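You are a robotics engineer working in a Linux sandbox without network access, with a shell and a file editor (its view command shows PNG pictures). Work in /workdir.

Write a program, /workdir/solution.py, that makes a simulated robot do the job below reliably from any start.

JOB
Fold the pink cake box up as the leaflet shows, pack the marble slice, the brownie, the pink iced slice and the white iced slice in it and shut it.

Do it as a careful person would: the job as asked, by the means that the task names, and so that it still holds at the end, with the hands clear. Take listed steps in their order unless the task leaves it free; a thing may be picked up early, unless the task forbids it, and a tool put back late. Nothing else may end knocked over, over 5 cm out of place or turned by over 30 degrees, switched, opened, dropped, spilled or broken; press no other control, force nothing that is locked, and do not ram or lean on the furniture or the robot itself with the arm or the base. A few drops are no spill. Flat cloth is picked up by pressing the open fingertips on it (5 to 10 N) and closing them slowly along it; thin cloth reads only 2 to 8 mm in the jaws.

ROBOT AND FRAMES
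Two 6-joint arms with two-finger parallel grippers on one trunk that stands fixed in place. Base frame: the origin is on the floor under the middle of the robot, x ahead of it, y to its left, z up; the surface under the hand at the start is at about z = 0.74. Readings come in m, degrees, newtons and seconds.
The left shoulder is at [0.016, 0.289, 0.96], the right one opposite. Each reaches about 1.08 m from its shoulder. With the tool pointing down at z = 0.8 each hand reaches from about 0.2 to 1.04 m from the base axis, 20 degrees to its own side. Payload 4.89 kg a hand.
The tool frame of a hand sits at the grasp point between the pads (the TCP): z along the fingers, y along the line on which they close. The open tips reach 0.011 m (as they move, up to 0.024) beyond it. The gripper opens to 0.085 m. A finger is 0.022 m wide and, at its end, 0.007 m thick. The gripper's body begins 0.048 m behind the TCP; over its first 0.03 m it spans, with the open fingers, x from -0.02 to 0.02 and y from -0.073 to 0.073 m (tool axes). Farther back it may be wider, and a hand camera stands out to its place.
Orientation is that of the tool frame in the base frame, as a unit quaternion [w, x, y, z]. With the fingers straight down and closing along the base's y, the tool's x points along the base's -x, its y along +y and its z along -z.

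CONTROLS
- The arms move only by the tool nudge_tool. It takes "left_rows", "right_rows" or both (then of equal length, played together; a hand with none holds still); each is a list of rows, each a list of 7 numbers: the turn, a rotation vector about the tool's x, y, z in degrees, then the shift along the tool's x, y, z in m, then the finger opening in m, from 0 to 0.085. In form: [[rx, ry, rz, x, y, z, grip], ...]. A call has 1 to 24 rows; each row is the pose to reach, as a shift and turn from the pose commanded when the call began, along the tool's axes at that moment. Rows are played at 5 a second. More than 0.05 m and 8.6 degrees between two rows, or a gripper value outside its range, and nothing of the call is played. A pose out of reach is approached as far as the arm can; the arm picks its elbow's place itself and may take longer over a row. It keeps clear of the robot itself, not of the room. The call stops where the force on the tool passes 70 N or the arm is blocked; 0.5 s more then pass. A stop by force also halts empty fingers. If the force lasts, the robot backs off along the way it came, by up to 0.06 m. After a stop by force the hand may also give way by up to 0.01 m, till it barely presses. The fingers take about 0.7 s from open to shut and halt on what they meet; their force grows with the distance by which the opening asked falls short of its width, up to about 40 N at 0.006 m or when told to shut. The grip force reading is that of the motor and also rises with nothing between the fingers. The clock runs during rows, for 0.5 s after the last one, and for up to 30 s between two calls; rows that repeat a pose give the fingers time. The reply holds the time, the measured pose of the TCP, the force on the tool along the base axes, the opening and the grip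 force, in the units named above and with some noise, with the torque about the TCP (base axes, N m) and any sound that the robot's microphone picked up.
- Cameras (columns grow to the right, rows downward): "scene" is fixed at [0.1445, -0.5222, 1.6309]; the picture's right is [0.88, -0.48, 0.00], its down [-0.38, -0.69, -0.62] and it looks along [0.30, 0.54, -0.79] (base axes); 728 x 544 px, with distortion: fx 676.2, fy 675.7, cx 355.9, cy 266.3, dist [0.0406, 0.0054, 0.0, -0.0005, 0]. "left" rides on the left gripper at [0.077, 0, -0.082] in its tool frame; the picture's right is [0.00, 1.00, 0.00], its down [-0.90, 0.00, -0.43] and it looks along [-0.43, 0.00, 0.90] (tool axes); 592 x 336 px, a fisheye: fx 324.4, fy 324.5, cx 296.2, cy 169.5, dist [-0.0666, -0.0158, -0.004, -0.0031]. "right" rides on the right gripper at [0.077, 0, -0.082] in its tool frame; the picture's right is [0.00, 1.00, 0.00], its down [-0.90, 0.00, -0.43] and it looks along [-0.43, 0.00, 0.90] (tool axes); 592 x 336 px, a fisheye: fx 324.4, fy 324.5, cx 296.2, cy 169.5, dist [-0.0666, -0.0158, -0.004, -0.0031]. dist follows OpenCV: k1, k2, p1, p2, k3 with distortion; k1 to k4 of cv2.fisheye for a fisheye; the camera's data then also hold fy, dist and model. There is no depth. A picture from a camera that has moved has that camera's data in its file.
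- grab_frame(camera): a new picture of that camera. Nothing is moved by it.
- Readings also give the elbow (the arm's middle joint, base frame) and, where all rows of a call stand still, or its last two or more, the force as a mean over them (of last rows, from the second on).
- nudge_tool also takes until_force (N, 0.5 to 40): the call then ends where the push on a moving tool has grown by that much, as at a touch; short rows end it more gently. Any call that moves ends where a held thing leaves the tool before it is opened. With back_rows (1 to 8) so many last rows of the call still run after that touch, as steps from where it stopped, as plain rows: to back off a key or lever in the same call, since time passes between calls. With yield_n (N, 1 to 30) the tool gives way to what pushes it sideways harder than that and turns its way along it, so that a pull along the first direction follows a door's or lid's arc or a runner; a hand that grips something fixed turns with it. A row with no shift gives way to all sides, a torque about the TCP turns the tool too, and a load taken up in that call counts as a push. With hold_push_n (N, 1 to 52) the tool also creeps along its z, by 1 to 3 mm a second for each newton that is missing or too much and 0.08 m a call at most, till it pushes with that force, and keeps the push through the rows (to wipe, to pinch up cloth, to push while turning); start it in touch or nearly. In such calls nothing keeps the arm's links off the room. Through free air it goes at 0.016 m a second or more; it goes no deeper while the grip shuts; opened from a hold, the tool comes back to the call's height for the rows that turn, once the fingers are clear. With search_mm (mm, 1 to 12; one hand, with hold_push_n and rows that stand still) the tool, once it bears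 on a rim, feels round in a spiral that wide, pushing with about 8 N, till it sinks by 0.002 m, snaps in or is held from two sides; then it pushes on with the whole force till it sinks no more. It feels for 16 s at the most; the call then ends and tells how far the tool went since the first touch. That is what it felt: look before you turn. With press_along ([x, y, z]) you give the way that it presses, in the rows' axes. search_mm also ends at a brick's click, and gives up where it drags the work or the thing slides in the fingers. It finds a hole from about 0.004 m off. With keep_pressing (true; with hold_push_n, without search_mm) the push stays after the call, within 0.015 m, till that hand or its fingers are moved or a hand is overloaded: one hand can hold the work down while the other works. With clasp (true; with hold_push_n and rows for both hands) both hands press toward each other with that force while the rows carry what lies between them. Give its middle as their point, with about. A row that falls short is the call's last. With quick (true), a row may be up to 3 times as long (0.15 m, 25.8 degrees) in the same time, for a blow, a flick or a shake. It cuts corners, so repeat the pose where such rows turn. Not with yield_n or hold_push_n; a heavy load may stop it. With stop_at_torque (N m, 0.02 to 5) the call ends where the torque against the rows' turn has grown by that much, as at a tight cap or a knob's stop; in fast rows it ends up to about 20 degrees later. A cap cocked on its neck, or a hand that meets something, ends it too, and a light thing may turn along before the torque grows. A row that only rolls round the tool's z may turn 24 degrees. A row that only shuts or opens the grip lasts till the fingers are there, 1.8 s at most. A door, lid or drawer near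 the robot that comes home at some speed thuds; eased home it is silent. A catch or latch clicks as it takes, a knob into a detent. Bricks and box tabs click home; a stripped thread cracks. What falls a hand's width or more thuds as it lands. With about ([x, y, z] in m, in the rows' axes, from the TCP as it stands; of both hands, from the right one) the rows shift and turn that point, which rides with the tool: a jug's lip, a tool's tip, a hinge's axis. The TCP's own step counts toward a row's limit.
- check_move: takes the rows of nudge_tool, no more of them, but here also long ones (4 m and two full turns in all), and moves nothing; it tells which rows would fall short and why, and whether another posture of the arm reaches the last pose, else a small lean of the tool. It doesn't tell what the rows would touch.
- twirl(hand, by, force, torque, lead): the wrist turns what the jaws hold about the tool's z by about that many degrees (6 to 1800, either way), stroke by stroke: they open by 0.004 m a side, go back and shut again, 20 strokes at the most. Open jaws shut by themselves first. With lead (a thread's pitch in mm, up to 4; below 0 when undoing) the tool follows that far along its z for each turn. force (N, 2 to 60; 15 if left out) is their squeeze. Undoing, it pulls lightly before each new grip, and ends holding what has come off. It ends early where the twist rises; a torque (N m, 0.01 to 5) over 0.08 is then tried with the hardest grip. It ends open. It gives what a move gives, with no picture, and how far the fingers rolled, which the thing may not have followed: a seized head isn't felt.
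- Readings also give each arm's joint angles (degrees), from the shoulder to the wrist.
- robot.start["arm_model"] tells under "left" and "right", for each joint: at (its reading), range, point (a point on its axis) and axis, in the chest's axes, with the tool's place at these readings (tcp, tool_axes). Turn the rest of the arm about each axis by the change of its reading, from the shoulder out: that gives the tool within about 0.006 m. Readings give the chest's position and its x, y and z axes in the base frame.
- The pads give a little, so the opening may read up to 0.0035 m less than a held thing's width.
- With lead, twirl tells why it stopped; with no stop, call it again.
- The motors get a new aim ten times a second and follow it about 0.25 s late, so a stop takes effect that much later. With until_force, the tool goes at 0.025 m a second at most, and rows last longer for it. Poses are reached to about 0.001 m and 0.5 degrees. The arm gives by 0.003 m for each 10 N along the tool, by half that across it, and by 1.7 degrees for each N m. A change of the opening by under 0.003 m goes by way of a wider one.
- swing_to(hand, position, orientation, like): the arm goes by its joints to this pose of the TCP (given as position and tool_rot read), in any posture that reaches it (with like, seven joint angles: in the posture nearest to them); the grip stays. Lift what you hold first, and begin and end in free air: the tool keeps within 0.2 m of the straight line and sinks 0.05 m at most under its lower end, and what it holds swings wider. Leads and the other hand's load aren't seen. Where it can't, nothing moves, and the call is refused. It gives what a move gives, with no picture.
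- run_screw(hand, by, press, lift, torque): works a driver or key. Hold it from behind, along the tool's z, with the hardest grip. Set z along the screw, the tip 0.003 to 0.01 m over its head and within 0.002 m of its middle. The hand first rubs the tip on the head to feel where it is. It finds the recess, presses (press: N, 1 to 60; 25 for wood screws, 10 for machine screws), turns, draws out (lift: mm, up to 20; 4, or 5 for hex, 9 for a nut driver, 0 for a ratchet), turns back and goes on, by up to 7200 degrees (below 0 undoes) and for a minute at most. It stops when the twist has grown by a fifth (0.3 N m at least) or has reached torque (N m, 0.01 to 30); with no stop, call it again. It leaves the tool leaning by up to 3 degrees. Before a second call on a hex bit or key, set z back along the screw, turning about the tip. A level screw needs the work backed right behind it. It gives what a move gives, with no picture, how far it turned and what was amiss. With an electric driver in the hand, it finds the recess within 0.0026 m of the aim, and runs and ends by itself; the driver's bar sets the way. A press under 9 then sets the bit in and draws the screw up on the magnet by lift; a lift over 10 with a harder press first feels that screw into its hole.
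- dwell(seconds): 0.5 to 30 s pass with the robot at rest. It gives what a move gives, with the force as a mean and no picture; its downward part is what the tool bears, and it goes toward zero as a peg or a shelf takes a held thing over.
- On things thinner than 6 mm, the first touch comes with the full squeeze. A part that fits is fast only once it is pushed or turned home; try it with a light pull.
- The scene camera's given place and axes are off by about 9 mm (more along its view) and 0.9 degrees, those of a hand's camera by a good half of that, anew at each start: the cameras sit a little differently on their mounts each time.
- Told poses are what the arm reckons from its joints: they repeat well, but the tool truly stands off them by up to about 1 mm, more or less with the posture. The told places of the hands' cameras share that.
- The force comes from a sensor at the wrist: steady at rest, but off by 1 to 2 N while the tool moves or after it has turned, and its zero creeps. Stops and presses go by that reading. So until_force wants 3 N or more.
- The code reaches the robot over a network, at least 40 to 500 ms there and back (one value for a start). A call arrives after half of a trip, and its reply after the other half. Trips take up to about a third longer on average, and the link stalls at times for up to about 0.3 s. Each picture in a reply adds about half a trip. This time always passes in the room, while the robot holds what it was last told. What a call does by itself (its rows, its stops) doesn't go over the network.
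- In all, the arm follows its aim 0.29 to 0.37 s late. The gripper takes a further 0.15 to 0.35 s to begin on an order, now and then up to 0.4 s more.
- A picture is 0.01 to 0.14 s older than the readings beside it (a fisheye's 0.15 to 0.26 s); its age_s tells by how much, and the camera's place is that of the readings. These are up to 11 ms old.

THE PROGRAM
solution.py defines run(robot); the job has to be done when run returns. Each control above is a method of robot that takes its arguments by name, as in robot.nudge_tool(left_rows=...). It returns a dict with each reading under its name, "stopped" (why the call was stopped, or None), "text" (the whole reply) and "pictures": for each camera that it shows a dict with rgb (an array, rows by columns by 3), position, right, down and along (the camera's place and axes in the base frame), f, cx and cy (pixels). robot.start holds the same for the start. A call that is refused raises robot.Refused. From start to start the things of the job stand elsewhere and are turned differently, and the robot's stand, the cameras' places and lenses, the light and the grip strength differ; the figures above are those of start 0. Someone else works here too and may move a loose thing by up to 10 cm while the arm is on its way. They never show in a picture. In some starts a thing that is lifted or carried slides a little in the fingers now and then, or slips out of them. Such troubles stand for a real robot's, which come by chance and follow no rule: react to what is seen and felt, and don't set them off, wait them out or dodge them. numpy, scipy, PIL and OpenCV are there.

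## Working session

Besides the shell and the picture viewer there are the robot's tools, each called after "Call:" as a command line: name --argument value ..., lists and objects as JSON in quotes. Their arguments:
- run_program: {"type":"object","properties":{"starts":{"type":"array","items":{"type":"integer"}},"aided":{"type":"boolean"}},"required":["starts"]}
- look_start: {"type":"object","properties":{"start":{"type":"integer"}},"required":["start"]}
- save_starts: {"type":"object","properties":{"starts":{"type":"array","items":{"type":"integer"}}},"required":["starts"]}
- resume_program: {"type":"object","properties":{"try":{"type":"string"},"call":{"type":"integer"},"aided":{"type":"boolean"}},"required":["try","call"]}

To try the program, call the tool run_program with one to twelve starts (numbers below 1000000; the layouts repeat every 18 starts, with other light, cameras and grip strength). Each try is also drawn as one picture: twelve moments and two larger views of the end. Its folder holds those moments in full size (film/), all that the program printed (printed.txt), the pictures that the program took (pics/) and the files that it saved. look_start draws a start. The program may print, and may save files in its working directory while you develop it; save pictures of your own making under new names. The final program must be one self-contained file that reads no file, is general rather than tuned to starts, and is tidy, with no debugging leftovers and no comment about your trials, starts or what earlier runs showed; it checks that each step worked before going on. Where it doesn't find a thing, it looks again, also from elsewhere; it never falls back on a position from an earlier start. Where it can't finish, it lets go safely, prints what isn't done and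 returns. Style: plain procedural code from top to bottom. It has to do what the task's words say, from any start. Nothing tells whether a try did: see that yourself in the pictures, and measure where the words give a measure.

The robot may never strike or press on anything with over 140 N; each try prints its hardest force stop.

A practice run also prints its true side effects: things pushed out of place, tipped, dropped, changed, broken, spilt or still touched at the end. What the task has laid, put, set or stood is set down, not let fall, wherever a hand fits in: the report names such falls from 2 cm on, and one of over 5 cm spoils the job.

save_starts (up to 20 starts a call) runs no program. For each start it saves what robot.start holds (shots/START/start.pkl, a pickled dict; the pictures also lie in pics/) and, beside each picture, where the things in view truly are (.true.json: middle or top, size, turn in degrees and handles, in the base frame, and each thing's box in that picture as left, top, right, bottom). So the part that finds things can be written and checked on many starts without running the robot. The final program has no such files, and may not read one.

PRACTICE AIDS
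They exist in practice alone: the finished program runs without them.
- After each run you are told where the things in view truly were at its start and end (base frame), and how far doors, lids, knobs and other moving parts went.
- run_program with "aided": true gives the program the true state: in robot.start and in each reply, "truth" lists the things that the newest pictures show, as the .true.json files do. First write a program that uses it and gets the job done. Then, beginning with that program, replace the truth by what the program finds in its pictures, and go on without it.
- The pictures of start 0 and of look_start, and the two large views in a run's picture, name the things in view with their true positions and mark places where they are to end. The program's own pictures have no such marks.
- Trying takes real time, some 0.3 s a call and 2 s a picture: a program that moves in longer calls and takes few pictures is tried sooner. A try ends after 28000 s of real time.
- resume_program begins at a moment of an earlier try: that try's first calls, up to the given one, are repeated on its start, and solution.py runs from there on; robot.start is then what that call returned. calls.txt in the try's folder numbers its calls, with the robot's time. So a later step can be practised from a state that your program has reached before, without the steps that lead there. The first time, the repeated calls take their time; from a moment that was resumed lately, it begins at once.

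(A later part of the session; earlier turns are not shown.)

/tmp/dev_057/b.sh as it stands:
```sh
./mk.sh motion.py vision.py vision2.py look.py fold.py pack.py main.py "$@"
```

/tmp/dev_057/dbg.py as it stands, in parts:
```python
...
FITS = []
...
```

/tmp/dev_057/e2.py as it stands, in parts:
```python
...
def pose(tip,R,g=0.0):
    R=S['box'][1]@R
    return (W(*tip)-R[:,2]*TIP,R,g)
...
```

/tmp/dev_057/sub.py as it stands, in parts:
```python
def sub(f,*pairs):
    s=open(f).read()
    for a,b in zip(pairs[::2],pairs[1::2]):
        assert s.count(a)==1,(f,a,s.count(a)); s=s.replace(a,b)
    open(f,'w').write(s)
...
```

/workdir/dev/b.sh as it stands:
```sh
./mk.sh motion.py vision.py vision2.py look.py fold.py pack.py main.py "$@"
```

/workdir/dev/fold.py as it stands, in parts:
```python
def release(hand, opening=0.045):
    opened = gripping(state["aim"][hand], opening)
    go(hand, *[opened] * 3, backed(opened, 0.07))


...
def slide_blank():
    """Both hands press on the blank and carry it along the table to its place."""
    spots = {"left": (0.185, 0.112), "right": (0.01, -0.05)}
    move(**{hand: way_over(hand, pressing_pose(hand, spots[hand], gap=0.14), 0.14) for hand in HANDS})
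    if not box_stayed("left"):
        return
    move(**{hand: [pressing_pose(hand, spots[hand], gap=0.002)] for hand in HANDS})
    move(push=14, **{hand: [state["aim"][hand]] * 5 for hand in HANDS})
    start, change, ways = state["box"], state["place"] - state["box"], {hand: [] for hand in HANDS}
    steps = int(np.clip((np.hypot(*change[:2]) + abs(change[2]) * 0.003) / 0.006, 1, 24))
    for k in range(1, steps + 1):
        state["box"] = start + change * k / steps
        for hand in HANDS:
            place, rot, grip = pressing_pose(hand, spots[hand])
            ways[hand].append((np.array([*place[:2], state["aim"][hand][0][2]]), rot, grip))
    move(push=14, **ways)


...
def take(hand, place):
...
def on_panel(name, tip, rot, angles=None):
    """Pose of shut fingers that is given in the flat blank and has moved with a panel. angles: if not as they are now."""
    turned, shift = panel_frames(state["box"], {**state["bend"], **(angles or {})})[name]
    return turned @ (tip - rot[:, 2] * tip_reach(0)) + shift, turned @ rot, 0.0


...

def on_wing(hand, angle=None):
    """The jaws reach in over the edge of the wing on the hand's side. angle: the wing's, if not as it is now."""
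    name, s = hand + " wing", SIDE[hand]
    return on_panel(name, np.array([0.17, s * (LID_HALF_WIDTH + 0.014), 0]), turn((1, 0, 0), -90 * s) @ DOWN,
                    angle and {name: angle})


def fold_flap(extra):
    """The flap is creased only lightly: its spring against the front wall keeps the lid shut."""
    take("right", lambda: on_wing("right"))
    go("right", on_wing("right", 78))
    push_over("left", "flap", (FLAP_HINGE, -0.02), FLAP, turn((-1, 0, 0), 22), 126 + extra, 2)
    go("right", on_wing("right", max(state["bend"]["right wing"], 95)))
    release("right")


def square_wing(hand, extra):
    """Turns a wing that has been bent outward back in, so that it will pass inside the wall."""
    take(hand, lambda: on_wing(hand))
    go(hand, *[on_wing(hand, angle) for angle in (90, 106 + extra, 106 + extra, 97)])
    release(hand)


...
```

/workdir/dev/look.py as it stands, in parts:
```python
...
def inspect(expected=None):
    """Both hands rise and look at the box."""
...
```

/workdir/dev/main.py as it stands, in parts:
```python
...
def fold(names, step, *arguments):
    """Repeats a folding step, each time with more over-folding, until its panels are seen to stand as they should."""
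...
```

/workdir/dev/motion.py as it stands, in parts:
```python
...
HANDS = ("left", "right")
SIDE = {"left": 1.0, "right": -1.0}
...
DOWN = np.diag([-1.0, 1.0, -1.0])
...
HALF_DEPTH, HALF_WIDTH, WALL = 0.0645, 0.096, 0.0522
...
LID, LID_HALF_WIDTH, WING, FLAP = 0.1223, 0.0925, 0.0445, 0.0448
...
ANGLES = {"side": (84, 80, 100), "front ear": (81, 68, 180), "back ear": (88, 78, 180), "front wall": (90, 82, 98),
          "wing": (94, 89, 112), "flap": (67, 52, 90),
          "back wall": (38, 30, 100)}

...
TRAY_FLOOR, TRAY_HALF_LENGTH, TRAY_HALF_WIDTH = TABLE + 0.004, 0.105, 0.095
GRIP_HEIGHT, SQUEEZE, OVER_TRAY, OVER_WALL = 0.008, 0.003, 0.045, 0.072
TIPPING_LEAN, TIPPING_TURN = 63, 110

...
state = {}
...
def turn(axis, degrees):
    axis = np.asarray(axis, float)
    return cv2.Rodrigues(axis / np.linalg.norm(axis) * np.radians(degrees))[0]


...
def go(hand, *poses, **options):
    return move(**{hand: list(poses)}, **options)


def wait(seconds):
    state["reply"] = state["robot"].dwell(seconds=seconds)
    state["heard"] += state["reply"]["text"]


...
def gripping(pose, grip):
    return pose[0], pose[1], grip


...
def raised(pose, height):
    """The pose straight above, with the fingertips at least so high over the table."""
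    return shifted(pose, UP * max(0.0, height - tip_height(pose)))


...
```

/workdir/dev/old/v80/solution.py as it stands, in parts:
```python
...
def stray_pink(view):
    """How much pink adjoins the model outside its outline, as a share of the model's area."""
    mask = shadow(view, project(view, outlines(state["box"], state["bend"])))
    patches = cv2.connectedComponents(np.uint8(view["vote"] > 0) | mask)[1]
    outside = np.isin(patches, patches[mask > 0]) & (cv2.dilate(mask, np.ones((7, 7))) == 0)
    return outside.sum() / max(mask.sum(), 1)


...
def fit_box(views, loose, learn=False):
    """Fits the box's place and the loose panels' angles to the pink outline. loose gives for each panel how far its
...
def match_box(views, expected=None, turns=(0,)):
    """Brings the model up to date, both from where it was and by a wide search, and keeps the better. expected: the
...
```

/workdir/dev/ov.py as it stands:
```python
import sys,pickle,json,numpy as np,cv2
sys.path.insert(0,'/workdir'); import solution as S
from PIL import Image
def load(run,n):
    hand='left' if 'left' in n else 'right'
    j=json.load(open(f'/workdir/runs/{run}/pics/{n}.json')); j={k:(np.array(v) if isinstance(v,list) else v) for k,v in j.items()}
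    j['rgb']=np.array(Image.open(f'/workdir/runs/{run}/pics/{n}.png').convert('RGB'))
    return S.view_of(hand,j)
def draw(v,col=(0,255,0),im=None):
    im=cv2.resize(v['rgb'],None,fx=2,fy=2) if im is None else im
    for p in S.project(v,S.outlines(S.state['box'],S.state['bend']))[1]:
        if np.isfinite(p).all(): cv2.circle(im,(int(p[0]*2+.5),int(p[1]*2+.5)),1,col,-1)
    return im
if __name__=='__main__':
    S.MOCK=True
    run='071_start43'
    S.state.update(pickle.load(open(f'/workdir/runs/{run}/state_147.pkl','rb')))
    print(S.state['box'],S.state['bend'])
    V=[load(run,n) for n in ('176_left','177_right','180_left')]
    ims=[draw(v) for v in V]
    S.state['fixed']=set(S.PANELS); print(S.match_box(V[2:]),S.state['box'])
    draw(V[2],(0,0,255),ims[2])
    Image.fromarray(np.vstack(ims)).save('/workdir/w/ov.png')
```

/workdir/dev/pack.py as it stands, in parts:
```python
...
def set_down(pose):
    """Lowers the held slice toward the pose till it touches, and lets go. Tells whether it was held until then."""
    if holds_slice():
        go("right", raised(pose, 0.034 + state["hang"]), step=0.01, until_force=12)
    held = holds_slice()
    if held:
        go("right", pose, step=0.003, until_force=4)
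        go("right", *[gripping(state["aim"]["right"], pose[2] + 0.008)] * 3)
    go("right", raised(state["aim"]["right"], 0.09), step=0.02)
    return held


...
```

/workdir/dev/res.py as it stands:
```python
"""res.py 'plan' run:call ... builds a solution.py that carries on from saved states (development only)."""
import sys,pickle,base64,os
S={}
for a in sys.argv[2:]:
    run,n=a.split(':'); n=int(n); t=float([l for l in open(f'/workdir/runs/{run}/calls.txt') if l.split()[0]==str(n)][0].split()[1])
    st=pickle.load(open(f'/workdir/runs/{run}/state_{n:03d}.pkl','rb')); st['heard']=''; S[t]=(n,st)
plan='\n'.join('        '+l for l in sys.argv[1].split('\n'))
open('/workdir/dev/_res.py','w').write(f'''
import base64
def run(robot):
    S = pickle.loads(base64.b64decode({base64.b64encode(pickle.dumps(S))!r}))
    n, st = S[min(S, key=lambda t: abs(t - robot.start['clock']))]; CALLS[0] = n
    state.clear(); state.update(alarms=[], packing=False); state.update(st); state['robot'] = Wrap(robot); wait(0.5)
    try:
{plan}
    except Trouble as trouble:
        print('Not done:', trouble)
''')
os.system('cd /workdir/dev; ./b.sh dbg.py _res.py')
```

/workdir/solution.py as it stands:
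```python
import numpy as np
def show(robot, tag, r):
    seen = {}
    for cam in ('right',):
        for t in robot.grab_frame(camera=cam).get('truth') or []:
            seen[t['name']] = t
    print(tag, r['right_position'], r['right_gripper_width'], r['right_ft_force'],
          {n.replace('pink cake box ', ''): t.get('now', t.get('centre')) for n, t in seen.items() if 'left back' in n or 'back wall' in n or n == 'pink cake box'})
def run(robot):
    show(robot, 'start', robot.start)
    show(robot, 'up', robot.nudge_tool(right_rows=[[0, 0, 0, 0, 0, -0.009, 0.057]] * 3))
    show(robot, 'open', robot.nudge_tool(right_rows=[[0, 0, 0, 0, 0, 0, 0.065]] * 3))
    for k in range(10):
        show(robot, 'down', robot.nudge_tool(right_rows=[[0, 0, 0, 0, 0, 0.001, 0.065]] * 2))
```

Call:
resume_program --try "082_start56" --call 225 --aided true

```text
start 56: the program ran to its end; ended at 485 s after 25 calls; force stops 0; side effects: slice box roll is still touched; slice box left back ear is still touched; picture: runs/086_start56/film.png
truly, at the start (base frame, m): pink cake box middle [0.513, 0.166, 0.741], turned -90.0 degrees; marble slice middle [0.541, -0.116, 0.755], turned -173.0 degrees; pink cake box inside top [0.514, 0.166, 0.742], turned -90.0 degrees; brownie middle [0.458, -0.126, 0.755], turned -173.0 degrees; pink iced slice middle [0.469, -0.225, 0.755], turned -173.0 degrees; white iced slice middle [0.553, -0.215, 0.755], turned -173.0 degrees; pink cake box lid middle [0.691, 0.165, 0.741], turned to 0.0 degrees (shut 90.0, open 0.0); pink cake box back wall middle [0.604, 0.165, 0.741], turned to -0.0 degrees (shut 90.0, open 0.0); pink cake box left lid wing middle [0.695, 0.277, 0.741], turned to 0.0 degrees (shut 90.0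, open 0.0); pink cake box left back ear middle [0.604, 0.287, 0.741], turned to 0.0 degrees (shut 90.0, open 0.0); pink cake box lid flap middle [0.774, 0.164, 0.741], turned to -0.0 degrees (shut 90.0, open 0.0); pink cake box right lid wing middle [0.693, 0.053, 0.741], turned to 0.0 degrees (shut 90.0, open 0.0); pink cake box left side middle [0.514, 0.288, 0.741], turned to -0.0 degrees (shut 90.0, open 0.0); pink cake box right back ear middle [0.602, 0.044, 0.741], turned to 0.0 degrees (shut 90.0, open 0.0); pink cake box right side middle [0.512, 0.044, 0.741], turned to -0.0 degrees (shut 90.0, open 0.0); box leaflet middle [0.959, 0.209, 0.873], turned -93.0 degrees
truly, at the end (base frame, m): pink cake box middle [0.419, 0.141, 0.741], turned -91.0 degrees; marble slice middle [0.421, 0.205, 0.753], turned -90.0 degrees; pink cake box inside top [0.42, 0.141, 0.742], turned -91.0 degrees; brownie middle [0.458, -0.126, 0.755], turned -173.0 degrees; pink iced slice middle [0.469, -0.225, 0.755], turned -173.0 degrees; white iced slice middle [0.553, -0.215, 0.755], turned -173.0 degrees; pink cake box left side middle [0.42, 0.237, 0.767], turned to 89.1 degrees (shut 90.0, open 0.0); pink cake box left back ear middle [0.484, 0.209, 0.767], turned to 85.7 degrees (shut 90.0, open 0.0); pink cake box left front ear middle [0.357, 0.209, 0.767], turned to 89.6 degrees (shut 90.0, open 0.0); pink cake box inner wall middle [0.359, 0.142, 0.768], turned to 95.0 degrees (shut 90.0, open 0.0); pink cake box front wall middle [0.354, 0.142, 0.767], turned to 89.5 degrees (shut 90.0, open 0.0); pink cake box wall top middle [0.356, 0.142, 0.793], turned to 84.2 degrees (shut 90.0, open 0.0); pink cake box back wall middle [0.504, 0.14, 0.757], turned to 37.4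 degrees (shut 90.0, open 0.0); pink cake box right back ear middle [0.481, 0.072, 0.767], turned to 89.8 degrees (shut 90.0, open 0.0); pink cake box left lid wing middle [0.565, 0.231, 0.827], turned to 93.9 degrees (shut 90.0, open 0.0); pink cake box right side middle [0.418, 0.045, 0.767], turned to 89.1 degrees (shut 90.0, open 0.0)
truly, parts that move: pink cake box lid turns from 90 (shut) to 0 (open) degrees: 0 at the start, 0 to 0 on the way, 0 at the end; pink cake box back wall turns from 90 (shut) to 0 (open) degrees: -0 at the start, -0 to 37.4 on the way, 37.4 at the end; pink cake box left lid wing turns from 90 (shut) to 0 (open) degrees: 0 at the start, 0 to 93.9 on the way, 93.9 at the end; pink cake box left back ear turns from 90 (shut) to 0 (open) degrees: 0 at the start, 0 to 85.7 on the way, 85.7 at the end; pink cake box lid flap turns from 90 (shut) to 0 (open) degrees: -0 at the start, -0 to -0 on the way, -0 at the end; pink cake box right lid wing turns from 90 (shut) to 0 (open) degrees: 0 at the start, 0 to 0 on the way, 0 at the end; pink cake box left side turns from 90 (shut) to 0 (open) degrees: -0 at the start, -0 to 89.1 on the way, 89.1 at the end; pink cake box right back ear turns from 90 (shut) to 0 (open) degrees: 0 at the start, 0 to 89.8 on the way, 89.8 at the end
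start [0.4217, 0.2069, 0.7632] 0.06 [-0.7, -0.8, 0.5] {'pink cake box': [0.419, 0.141, 0.741], 'left back ear': 85.7, 'back wall': 37.4}
up [0.4216, 0.2067, 0.7721] 0.06 [0.2, -0.2, -2.2] {'pink cake box': [0.419, 0.141, 0.741], 'left back ear': 85.7, 'back wall': 37.4}
open [0.4216, 0.2068, 0.7721] 0.0653 [0.0, -0.2, -1.9] {'pink cake box': [0.419, 0.141, 0.741], 'left back ear': 85.7, 'back wall': 37.4}
down [0.4217, 0.2069, 0.7712] 0.0653 [0.0, -0.6, -1.8] {'pink cake box': [0.419, 0.141, 0.741], 'left back ear': 85.7, 'back wall': 37.4}
down [0.4215, 0.2067, 0.7701] 0.0653 [0.0, -0.4, -1.1] {'pink cake box': [0.419, 0.141, 0.741], 'left back ear': 85.7, 'back wall': 37.4}
down [0.4216, 0.2068, 0.7692] 0.0653 [-0.6, -0.3, -0.2] {'pink cake box': [0.419, 0.141, 0.741], 'left back ear': 85.7, 'back wall': 37.4}
down [0.4216, 0.2068, 0.7683] 0.0653 [-0.7, -0.6, -0.3] {'pink cake box': [0.419, 0.141, 0.741], 'left back ear': 85.7, 'back wall': 37.4}
down [0.4216, 0.2068, 0.7671] 0.0653 [-0.6, -0.3, -0.7] {'pink cake box': [0.419, 0.141, 0.741], 'left back ear': 85.7, 'back wall': 37.4}
down [0.4217, 0.2067, 0.7661] 0.0653 [-0.3, -1.0, -0.4] {'pink cake box': [0.419, 0.141, 0.741], 'left back ear': 85.7, 'back wall': 37.4}
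down [0.4218, 0.2067, 0.7657] 0.0653 [0.1, -0.5, 0.7] {'pink cake box': [0.419, 0.141, 0.741], 'left back ear': 85.7, 'back wall': 37.4}
down [0.4217, 0.2069, 0.7653] 0.0656 [0.0, -0.8, 1.6] {'pink cake box': [0.419, 0.141, 0.741], 'left back ear': 85.7, 'back wall': 37.4}
down [0.4218, 0.207, 0.7651] 0.0656 [0.1, -1.4, 3.4] {'pink cake box': [0.419, 0.141, 0.741], 'left back ear': 85.7, 'back wall': 37.4}
down [0.4218, 0.2071, 0.7651] 0.0656 [-0.4, -1.9, 6.0] {'pink cake box': [0.419, 0.141, 0.741], 'left back ear': 85.7, 'back wall': 37.4}
```

```bash
cd /workdir/dev; ./b.sh; sed -n '/^def search_box/,/^def find_slice/p' ../solution.py | head -130; cat hyp.py | head -40; cat ../runs/082_start56/pics/339_left.json
```

```text
def search_box(views, loose, turns):
    """Moves the model until it covers the most pink and the least table."""
    def score(values):
        points = outlines(values[:3], {**state["bend"], **dict(zip(loose, values[3:]))})[1:]
        off = (values[3:] - expected) / list(loose.values())
        return sum((view["vote"] * shadow(view, project(view, points))).sum() for view in views) - 8 * off @ off

    expected = np.array([state["bend"][name] for name in loose])
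    starts = [np.concatenate([state["box"] + (0, 0, degrees), expected]) for degrees in turns]
    best = max((climb(score, start, [0.024, 0.024, 12, *loose.values()]) for start in starts), key=lambda found: found[1])[0]
    state["box"] = best[:3]
    state["bend"].update(zip(loose, best[3:]))


def from_above(view, image, corner, size, height, step):
    """An image of the view, laid out on a level plane: rows along y, columns along x. NaN where it shows nothing."""
    x, y = np.meshgrid(*(np.arange(low, low + length, step) for low, length in zip(corner, size)))
    pixels = project(view, np.stack([x, y, np.full_like(x, height)], axis=-1))
    plane = sample(image, pixels)
    plane[(pixels < 1).any(axis=-1) | (pixels > np.array(image.shape[1::-1]) - 2).any(axis=-1)] = np.nan
    return plane


def above(value, low, high):
    return np.clip((value - low) / (high - low), 0, 1).astype(np.float32)


def likeness_to(name, view):
    """How much each pixel looks like the slice's top, like its crumb and like what may show at its foot."""
    light = np.log(cv2.GaussianBlur(view["rgb"].astype(np.float32), (0, 0), 1) + 4)
    red, green, blue = np.moveaxis(light - np.median(light[view["vote"] < 0], axis=0), -1, 0)
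    yellow, ruddy, brightest = green - blue, red - green, max(0.12, np.percentile(blue, 99.6))
    dark = above(-red, 0.42, 0.66)
    fudge = dark * above(blue - red, -0.58, -0.42) * above(-ruddy, -0.4, -0.3)
    cocoa = dark * above(ruddy, 0.24, 0.34) * above(yellow, 0.1, 0.2)
    marble = above(yellow, 0.12, 0.24) * above(red - blue, 0.3, 0.5)
    sponge = above(yellow, 0.25, 0.45) * above(-ruddy, -0.3, -0.22)
    pink = above(ruddy - 0.7 * yellow + red / 2, 0.42, 0.58) * above(-yellow, 0, 0.08)
    white = above((blue - 2 * np.maximum(ruddy, 0)) / brightest, -0.2, 0.8)
    cake, anything = np.max([marble, pink, above(white, 0.7, 0.9)], axis=0), np.ones_like(red)
    return dict(zip(SLICES, ((marble, marble, cake), (fudge, cocoa, np.maximum(cake, dark)),
                             (pink, sponge, anything), (white, sponge, anything))))[name]


def oblongs(likeness, half, reach, least):
    """Oblongs of this half size that reach the least likeness and stand out on all four sides: score, column, row, turn."""
    grid = np.stack(np.meshgrid(np.linspace(-1, 1, 13), np.linspace(-1, 1, 13)), axis=-1)
    rim = np.stack([grid[0], grid[-1], grid[:, 0], grid[:, -1]])

    def sides(pose, *margins):
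        points = np.concatenate([rim * (half + margin) for margin in margins], axis=1)
        return sample(likeness, pose[:2] + points @ turn(UP, pose[2])[:2, :2].T).mean(axis=1)

    def score(pose):
        return sides(pose, -10, -7, -4, -2, -1).mean() - sides(pose, 1, 2, 4).mean()

    blobs = cv2.GaussianBlur(likeness, (0, 0), 10) - cv2.GaussianBlur(likeness, (0, 0), 24)
    blobs[np.hypot(*np.indices(blobs.shape) - (len(blobs) - 1) / 2) > reach] = -1
    for _ in range(6 if reach > 50 else 2):
        _, peak, _, spot = cv2.minMaxLoc(blobs)
        if peak < 0.1:
            return
        cv2.circle(blobs, spot, 30, -1, -1)
        pose, value = max((climb(score, (*spot, degrees), (4, 4, 16), 6) for degrees in (0, 60, 120)), key=lambda fit: fit[1])
        inside, outside = sides(pose, -10, -8, -6, -4).mean(), np.minimum(sides(pose, 3, 5), sides(pose, 14)).max()
        if value > 0.45 and inside > max(least, 2 * outside):
            yield value, *pose


def from_walls(point):
    """How far a point lies outside the box's walls; below 0 inside."""
    return (np.abs(in_box(np.array([*point[:2], 0]))[:2]) - (HALF_DEPTH, HALF_WIDTH)).max()


def find_slice(view, name, near, reach):
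"""hyp.py RUN...: replays the inspections of runs and prints how the expected and the unchanged hypothesis score."""
import sys,glob,os,re,pickle,copy,numpy as np
from ov import S,load
S.MOCK=True; st=S.state
def cases(run):
    calls=[int(l.split()[0]) for l in open(f'/workdir/runs/{run}/calls.txt') if 'grab_frame' in l]
    F=sorted(glob.glob(f'/workdir/runs/{run}/pics/*.png'),key=lambda f:int(os.path.basename(f).split('_')[0])); F=[os.path.basename(f)[:-4] for f in F if not os.path.basename(f).startswith('000')]
    P=dict(zip(calls[::-1],F[::-1])); prev=None; steps=[]; hand='left'
    for l in open(f'/workdir/runs/{run}/log.txt'):
        w=l.split()
        if w[0].isdigit():
            steps+=w[1].split('/')
            if w[1].split('/')[-1] in('crease','peel','fold_ear','push_over'): hand='left' if ' L[' in l else 'right' if ' R[' in l else hand
            if 'click' in l: steps.append('click')
        if w[0]=='MATCH': T={k:t for k,a,t in re.findall(r'(\w+)=(-?\d+)\((.*?)\)',l)}
        if w[0]=='SAVED':
            n=int(w[1]); A=S.ANGLES
            e=({hand+' side':82} if 'crease' in steps else {hand+' front ear':81,hand+' back ear':88} if 'fold_ear' in steps else None if 'click' in steps else dict(zip(S.FRONT,(40,35,60))) if 'fold_front' in steps else
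               {'back wall':38} if 'raise_back' in steps else {hand+' wing':94} if 'fold_wing' in steps else {'flap':67} if 'fold_flap' in steps else {'back wall':88,'lid':92,'flap':87} if 'shut_lid' in steps else None)
            if e and prev: yield n,pickle.load(open(f'/workdir/runs/{run}/state_{prev:03d}.pkl','rb')),[load(run,P[n-1]),load(run,P[n])],e,T
            prev=n; steps=[]
if __name__=='__main__':
  for run in sys.argv[1:]:
    print('==',run)
    for n,s0,V,e,T in cases(run):
        out=f'{n} true '+','.join(S.ab(k)+'='+T.get(S.ab(k),'0') for k in e)
        for angles in (e,{}):
            best=[]
            for wide in (0,1):
                st.clear(); st.update(copy.deepcopy(s0)); un=dict.fromkeys(e,30.); loose={k:4. for k,a in st['bend'].items() if a>5 and k not in st['fixed']}; st['bend'].update(angles)
                if wide: S.search_box(V,un,(0,))
                a=S.fit_box(V,{**loose,**un}); best.append('%d/%.2f:'%(a,max(map(S.stray_pink,V)))+','.join('%.0f'%st['bend'][k] for k in e))
            out+=' | '+' '.join(best)
        print(out,flush=True)
{"position": [0.4687, 0.3339, 1.0648], "right": [1.0, -0.0097, 0.0034], "down": [-0.0099, -0.8047, 0.5935], "along": [-0.003, -0.5935, -0.8048], "f": 324.4, "cx": 296.2, "cy": 169.5, "fy": 324.5, "dist": [-0.0666, -0.0158, -0.004, -0.0031], "model": "fisheye", "age_s": 0.25}
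```

```bash
cd /workdir/dev; ./b.sh dbg.py; cat ov.py | head -30; sed -n '/^def fit_box/,/^def search_box/p' ../solution.py; cat > t56.py <<'E'
import sys,pickle,copy,numpy as np
from ov import S,load
S.MOCK=True; st=S.state; run='082_start56'
st.update(aim={}, heard="", packing=False, hang=0.008, fixed=set(), alarms=[],box=np.array([0.514,0.166,0.]), bend=dict.fromkeys(S.PANELS, 0.0), mount={h: np.zeros(6) for h in S.HANDS})
V=[load(run,n) for n in '012_left 013_right 017_left 018_right 021_left 022_right 026_left 027_right'.split()]
S.match_box(V); print(S.fit_box(V,{},True), st['box'], st['mount'])
for h in S.HANDS:
    st['bend'].update({h+' side':90.,h+' front ear':90.,h+' back ear':88.,h+' wing':94.}); st['fixed']|={h+' side',h+' front ear',h+' back ear'}
st['bend'].update({n:90. for n in S.FRONT}); st['fixed']|=set(S.FRONT); st['bend'].update({'back wall':38.,'flap':67.}); st['box']=np.array([0.42,0.14,-1.])
def show(t): print(t,np.round(st['box'],4),{k:round(st['bend'][k]) for k in ('back wall','lid','flap','left wing','right wing')},S.FITS[-4:])
show(S.match_box([load(run,'250_left'),load(run,'251_right')]))
base=copy.deepcopy(dict(st)); pickle.dump(base,open('base56.pkl','wb'))
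for names in (('284_left',),('285_left',),('339_left','340_right'),('354_left','355_right'),('250_left','251_right')):
    V=[load(run,n) for n in names]
    for e in (None,{'back wall':38},{'back wall':5}):
        st.clear(); st.update(copy.deepcopy(base)); r=S.match_box(V,e); show((names,e,r,[round(S.stray_pink(v),2) for v in V]))
E
python3 t56.py
```

```text
import sys,pickle,json,numpy as np,cv2
sys.path.insert(0,'/workdir'); import solution as S
from PIL import Image
def load(run,n):
    hand='left' if 'left' in n else 'right'
    j=json.load(open(f'/workdir/runs/{run}/pics/{n}.json')); j={k:(np.array(v) if isinstance(v,list) else v) for k,v in j.items()}
    j['rgb']=np.array(Image.open(f'/workdir/runs/{run}/pics/{n}.png').convert('RGB'))
    return S.view_of(hand,j)
def draw(v,col=(0,255,0),im=None):
    im=cv2.resize(v['rgb'],None,fx=2,fy=2) if im is None else im
    for p in S.project(v,S.outlines(S.state['box'],S.state['bend']))[1]:
        if np.isfinite(p).all(): cv2.circle(im,(int(p[0]*2+.5),int(p[1]*2+.5)),1,col,-1)
    return im
if __name__=='__main__':
    S.MOCK=True
    run='071_start43'
    S.state.update(pickle.load(open(f'/workdir/runs/{run}/state_147.pkl','rb')))
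    print(S.state['box'],S.state['bend'])
    V=[load(run,n) for n in ('176_left','177_right','180_left')]
    ims=[draw(v) for v in V]
    S.state['fixed']=set(S.PANELS); print(S.match_box(V[2:]),S.state['box'])
    draw(V[2],(0,0,255),ims[2])
    Image.fromarray(np.vstack(ims)).save('/workdir/w/ov.png')
def fit_box(views, loose, learn=False):
    """Fits the box's place and the loose panels' angles to the pink outline. loose gives for each panel how far its
    angle may be from what is expected. With learn the cameras' mounts are fitted too, and each view may sway a little
    by itself. Tells how many points of the outline agree."""
    cameras = [*state["mount"].values(), *[view["sway"] for view in views]] if learn else []
    start = np.concatenate([state["box"], [state["bend"][name] for name in loose], *cameras])
    play = np.repeat([0.003, 0.004] * len(HANDS) + [0.0005, 0.0012] * len(views), 3)
    doubt = np.array([0.05, 0.05, 20, *loose.values(), *play])[:len(start)]

    def posed(off):
        values = start + off * doubt
        state["box"] = values[:3]
        state["bend"].update(zip(loose, np.clip(values[3:], -40, 150)))
        for camera, value in zip(cameras, values[3 + len(loose):].reshape(-1, 6)):
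            camera[:] = value
        return outlines(state["box"], state["bend"])

    def misfit(off):
        points = posed(off)
        return np.concatenate([((project(view, points[face, index]) - found) * normal).sum(axis=1)
                               for view, (index, face, normal, found) in zip(views, edges)] + [off * 0.7])

    off = np.zeros(len(start))
    for reach in (14, 7, 4, 3):
        edges = [find_edges(view, posed(off), reach) for view in views]
        off = least_squares(misfit, off, loss="cauchy", f_scale=reach / 5, diff_step=1e-4, max_nfev=12).x
    return int((np.abs(misfit(off)[:-len(off)]) < 1.2).sum())


def search_box(views, loose, turns):
1820 [ 0.51270006  0.16619507 -0.21170485] {'left': array([-0.00321837, -0.00016418,  0.01475812,  0.00355192,  0.00435319,
        0.0003051 ]), 'right': array([-2.94623004e-03, -6.62311110e-04, -1.80064009e-03,  4.21159915e-05,
       -5.76509160e-03,  5.00912984e-03])}
True [ 0.4177  0.142  -0.6422] {'back wall': 38, 'lid': 0, 'flap': 69, 'left wing': 95, 'right wing': 95} [715, 1820, 518, 519]
(('284_left',), None, True, [np.float64(0.0)]) [ 0.4134  0.1416 -0.6519] {'back wall': 7, 'lid': 0, 'flap': 68, 'left wing': 95, 'right wing': 95} [518, 519, 271, 305]
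(('284_left',), {'back wall': 38}, True, [np.float64(0.0)]) [ 0.4134  0.1416 -0.6455] {'back wall': 7, 'lid': 0, 'flap': 68, 'left wing': 95, 'right wing': 95} [271, 305, 307, 307]
(('284_left',), {'back wall': 5}, True, [np.float64(0.0)]) [ 0.4134  0.1416 -0.6535] {'back wall': 7, 'lid': 0, 'flap': 68, 'left wing': 95, 'right wing': 95} [307, 307, 308, 308]
(('285_left',), None, True, [np.float64(0.0)]) [ 0.4134  0.1417 -0.6854] {'back wall': 7, 'lid': 0, 'flap': 68, 'left wing': 95, 'right wing': 95} [308, 308, 270, 308]
(('285_left',), {'back wall': 38}, True, [np.float64(0.0)]) [ 0.4134  0.1417 -0.697 ] {'back wall': 7, 'lid': 0, 'flap': 68, 'left wing': 95, 'right wing': 95} [270, 308, 308, 309]
(('285_left',), {'back wall': 5}, True, [np.float64(0.0)]) [ 0.4134  0.1417 -0.7001] {'back wall': 7, 'lid': 0, 'flap': 68, 'left wing': 95, 'right wing': 95} [308, 309, 309, 309]
(('339_left', '340_right'), None, True, [np.float64(0.0), np.float64(0.0)]) [ 0.4135  0.1421 -0.7503] {'back wall': 7, 'lid': 0, 'flap': 65, 'left wing': 95, 'right wing': 95} [309, 309, 530, 530]
(('339_left', '340_right'), {'back wall': 38}, True, [np.float64(0.0), np.float64(0.0)]) [ 0.4135  0.1421 -0.7517] {'back wall': 7, 'lid': 0, 'flap': 65, 'left wing': 95, 'right wing': 95} [530, 530, 530, 530]
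(('339_left', '340_right'), {'back wall': 5}, True, [np.float64(0.0), np.float64(0.0)]) [ 0.4136  0.1421 -0.7485] {'back wall': 7, 'lid': 0, 'flap': 65, 'left wing': 95, 'right wing': 95} [530, 530, 530, 531]
(('354_left', '355_right'), None, True, [np.float64(0.0), np.float64(0.0)]) [ 0.4142  0.1403 -1.0924] {'back wall': 2, 'lid': 0, 'flap': 18, 'left wing': 95, 'right wing': 95} [530, 531, 537, 533]
(('354_left', '355_right'), {'back wall': 38}, True, [np.float64(0.0), np.float64(0.0)]) [ 0.4142  0.1403 -1.0901] {'back wall': 2, 'lid': 0, 'flap': 18, 'left wing': 95, 'right wing': 95} [537, 533, 537, 534]
(('354_left', '355_right'), {'back wall': 5}, True, [np.float64(0.0), np.float64(0.0)]) [ 0.4142  0.1403 -1.0909] {'back wall': 2, 'lid': 0, 'flap': 18, 'left wing': 95, 'right wing': 95} [537, 534, 534, 534]
(('250_left', '251_right'), None, True, [np.float64(0.0), np.float64(0.0)]) [ 0.4177  0.142  -0.6403] {'back wall': 38, 'lid': 0, 'flap': 71, 'left wing': 95, 'right wing': 95} [534, 534, 518, 518]
(('250_left', '251_right'), {'back wall': 38}, True, [np.float64(0.0), np.float64(0.0)]) [ 0.4177  0.142  -0.642 ] {'back wall': 38, 'lid': 0, 'flap': 69, 'left wing': 95, 'right wing': 95} [518, 518, 521, 521]
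(('250_left', '251_right'), {'back wall': 5}, True, [np.float64(0.0), np.float64(0.0)]) [ 0.4177  0.142  -0.6431] {'back wall': 38, 'lid': 0, 'flap': 69, 'left wing': 95, 'right wing': 95} [521, 521, 525, 518]
```

```bash
cd /workdir/dev; cat sub.py; cat > e.py <<'E'
from sub import sub
sub('fold.py','''def on_wing(hand, angle=None):
    """The jaws reach in over the edge of the wing on the hand's side. angle: the wing's, if not as it is now."""
    name, s = hand + " wing", SIDE[hand]
    return on_panel(name, np.array([0.17, s * (LID_HALF_WIDTH + 0.014), 0]), turn((1, 0, 0), -90 * s) @ DOWN,
                    angle and {name: angle})
''','''def on_rim(hand, part, angles=None):
    """The jaws reach in over the upper edge of the wing or the back ear on the hand's side."""
    s, (u, v) = SIDE[hand], {"wing": (0.17, LID_HALF_WIDTH + 0.014), "back ear": (0.092, HALF_WIDTH + 0.032)}[part]
    return on_panel(f"{hand} {part}", np.array([u, s * v, 0]), turn((1, 0, 0), -90 * s) @ DOWN, angles)
''')
sub('fold.py','''    take("right", lambda: on_wing("right"))
    go("right", on_wing("right", 78))''','''    take("right", lambda: on_rim("right", "wing"))
    go("right", on_rim("right", "wing", {"right wing": 78}))''')
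sub('fold.py','''on_wing("right", max(state["bend"]["right wing"], 95)))''','''on_rim("right", "wing", {"right wing": max(state["bend"]["right wing"], 95)}))''')
sub('fold.py','''def square_wing(hand, extra):
    """Turns a wing that has been bent outward back in, so that it will pass inside the wall."""
    take(hand, lambda: on_wing(hand))
    go(hand, *[on_wing(hand, angle) for angle in (90, 106 + extra, 106 + extra, 97)])
    release(hand)
''','''def turn_in(hand, part, extra):
    """Turns a wing or a back ear that has been bent outward back in."""
    take(hand, lambda: on_rim(hand, part))
    go(hand, *[on_rim(hand, part, {f"{hand} {part}": angle}) for angle in (90, 106 + extra, 106 + extra, 97)])
    release(hand)


def lift_lid(extra):
    """For a back wall that has been pushed flat: turns in the ears, which may stand over it, and lifts the lid by a wing."""
    for hand in HANDS:
        turn_in(hand, "back ear", extra / 2)
        inspect()
    take("right", lambda: on_rim("right", "wing"))
    swing = [on_rim("right", "wing", {"back wall": angle}) for angle in np.linspace(state["bend"]["back wall"], 60, 9)]
    go("right", *swing)
    wait(3 + extra)
    go("right", on_rim("right", "wing", {"back wall": 42}))
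    release("right")
''')
sub('main.py','''            for hand in HANDS:
                fold([hand + " wing"], square_wing, hand)
''','''            fold(["back wall"], lift_lid)
            for hand in HANDS:
                fold([hand + " wing"], turn_in, hand, "wing")
            fold(["flap"], fold_flap)
''')
sub('motion.py','"flap": (67, 52, 90),\n          "back wall"','"flap": (67, 52, 180), "back wall"')
sub('motion.py','OVER_WALL = 0.008, 0.003,','OVER_WALL = 0.009, 0.003,')
sub('motion.py','TIPPING_LEAN, TIPPING_TURN','KNUCKLES_CLEAR = 0.0105\nTIPPING_LEAN, TIPPING_TURN')
sub('pack.py','''*[gripping(state["aim"]["right"], pose[2] + 0.008)] * 3)''','''*[raised(gripping(state["aim"]["right"], pose[2] + 0.008), KNUCKLES_CLEAR)] * 3)''')
sub('pack.py','''"""Lowers the held slice toward the pose till it touches, and lets go. Tells whether it was held until then."""''','''"""Lowers the held slice toward the pose till it touches, and lets go, high enough for the knuckles to open over the
    walls. Tells whether it was held until then."""''')
E
python3 e.py; grep -n "on_wing\|square_wing" *.py | grep -v "^e.py\|^_res"; ./b.sh dbg.py
cat > mk56.py <<'E'
import pickle,numpy as np
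st=pickle.load(open('base56.pkl','rb')); st['box']=np.array([0.4135,0.1421,-0.75]); st['bend'].update({'back wall':7.,'flap':65.}); st['place']=np.array([0.42,0.14,0.]); st['slices']={}
pickle.dump(st,open('/workdir/runs/082_start56/state_295.pkl','wb'))
E
python3 mk56.py; python3 res.py 'for hand in HANDS: state["aim"][hand] = measured(hand) + (OPEN,)
inspect()
shut_box()' 082_start56:295
```

```text
def sub(f,*pairs):
    s=open(f).read()
    for a,b in zip(pairs[::2],pairs[1::2]):
        assert s.count(a)==1,(f,a,s.count(a)); s=s.replace(a,b)
    open(f,'w').write(s)
def cut(f,a,b,new):
    s=open(f).read(); i=s.index(a); j=s.index(b,i) if b else len(s); open(f,'w').write(s[:i]+new+s[j:])
```

Call:
resume_program --try "082_start56" --call 295 --aided true

```text
start 56: the program ran to its end; ended at 782 s after 92 calls; force stops 0; side effects: none; picture: runs/087_start56/film.png
truly, at the start (base frame, m): pink cake box middle [0.513, 0.166, 0.741], turned -90.0 degrees; marble slice middle [0.541, -0.116, 0.755], turned -173.0 degrees; pink cake box inside top [0.514, 0.166, 0.742], turned -90.0 degrees; brownie middle [0.458, -0.126, 0.755], turned -173.0 degrees; pink iced slice middle [0.469, -0.225, 0.755], turned -173.0 degrees; white iced slice middle [0.553, -0.215, 0.755], turned -173.0 degrees; pink cake box lid middle [0.691, 0.165, 0.741], turned to 0.0 degrees (shut 90.0, open 0.0); pink cake box back wall middle [0.604, 0.165, 0.741], turned to -0.0 degrees (shut 90.0, open 0.0); pink cake box left lid wing middle [0.695, 0.277, 0.741], turned to 0.0 degrees (shut 90.0, open 0.0); pink cake box left back ear middle [0.604, 0.287, 0.741], turned to 0.0 degrees (shut 90.0, open 0.0); pink cake box lid flap middle [0.774,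 0.164, 0.741], turned to -0.0 degrees (shut 90.0, open 0.0); pink cake box right lid wing middle [0.693, 0.053, 0.741], turned to 0.0 degrees (shut 90.0, open 0.0); pink cake box left side middle [0.514, 0.288, 0.741], turned to -0.0 degrees (shut 90.0, open 0.0); pink cake box right back ear middle [0.602, 0.044, 0.741], turned to 0.0 degrees (shut 90.0, open 0.0); pink cake box right side middle [0.512, 0.044, 0.741], turned to -0.0 degrees (shut 90.0, open 0.0); box leaflet middle [0.959, 0.209, 0.873], turned -93.0 degrees
truly, at the end (base frame, m): pink cake box middle [0.409, 0.146, 0.741], turned -91.0 degrees; marble slice middle [0.415, 0.21, 0.753], turned -92.0 degrees; pink cake box inside top [0.411, 0.146, 0.742], turned -91.0 degrees; brownie middle [0.417, 0.168, 0.753], turned -91.0 degrees; pink iced slice middle [0.414, 0.125, 0.753], turned -92.0 degrees; white iced slice middle [0.414, 0.083, 0.753], turned -92.0 degrees; pink cake box left back ear middle [0.474, 0.213, 0.767], turned to 89.3 degrees (shut 90.0, open 0.0); pink cake box right back ear middle [0.47, 0.077, 0.766], turned to 90.0 degrees (shut 90.0, open 0.0); pink cake box right lid wing middle [0.576, 0.051, 0.797], turned to 94.5 degrees (shut 90.0, open 0.0); pink cake box left lid wing middle [0.58, 0.233, 0.797], turned to 93.7 degrees (shut 90.0, open 0.0); pink cake box right side middle [0.407, 0.05, 0.767], turned to 90.7 degrees (shut 90.0, open 0.0); pink cake box left side middle [0.412, 0.242, 0.767], turned to 89.0 degrees (shut 90.0, open 0.0); pink cake box wall top middle [0.347, 0.147, 0.793], turned to 84.0 degrees (shut 90.0, open 0.0); pink cake box left front ear middle [0.349, 0.215, 0.767], turned to 89.6 degrees (shut 90.0, open 0.0); pink cake box back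 wall middle [0.499, 0.144, 0.749], turned to 18.7 degrees (shut 90.0, open 0.0); pink cake box lid middle [0.581, 0.142, 0.777], turned to -0.4 degrees (shut 90.0, open 0.0)
truly, parts that move: pink cake box lid turns from 90 (shut) to 0 (open) degrees: 0 at the start, -2 to 3.3 on the way, -0.4 at the end; pink cake box back wall turns from 90 (shut) to 0 (open) degrees: -0 at the start, -0 to 56.1 on the way, 18.7 at the end; pink cake box left lid wing turns from 90 (shut) to 0 (open) degrees: 0 at the start, 0 to 93.9 on the way, 93.7 at the end; pink cake box left back ear turns from 90 (shut) to 0 (open) degrees: 0 at the start, 0 to 97.2 on the way, 89.3 at the end; pink cake box lid flap turns from 90 (shut) to 0 (open) degrees: -0 at the start, -0 to 70 on the way, 69.9 at the end; pink cake box right lid wing turns from 90 (shut) to 0 (open) degrees: 0 at the start, 0 to 95.6 on the way, 94.5 at the end; pink cake box left side turns from 90 (shut) to 0 (open) degrees: -0 at the start, -0 to 89.1 on the way, 89 at the end; pink cake box right back ear turns from 90 (shut) to 0 (open) degrees: 0 at the start, 0 to 97.8 on the way, 90 at the end
Not done: the back wall did not stay in place
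```

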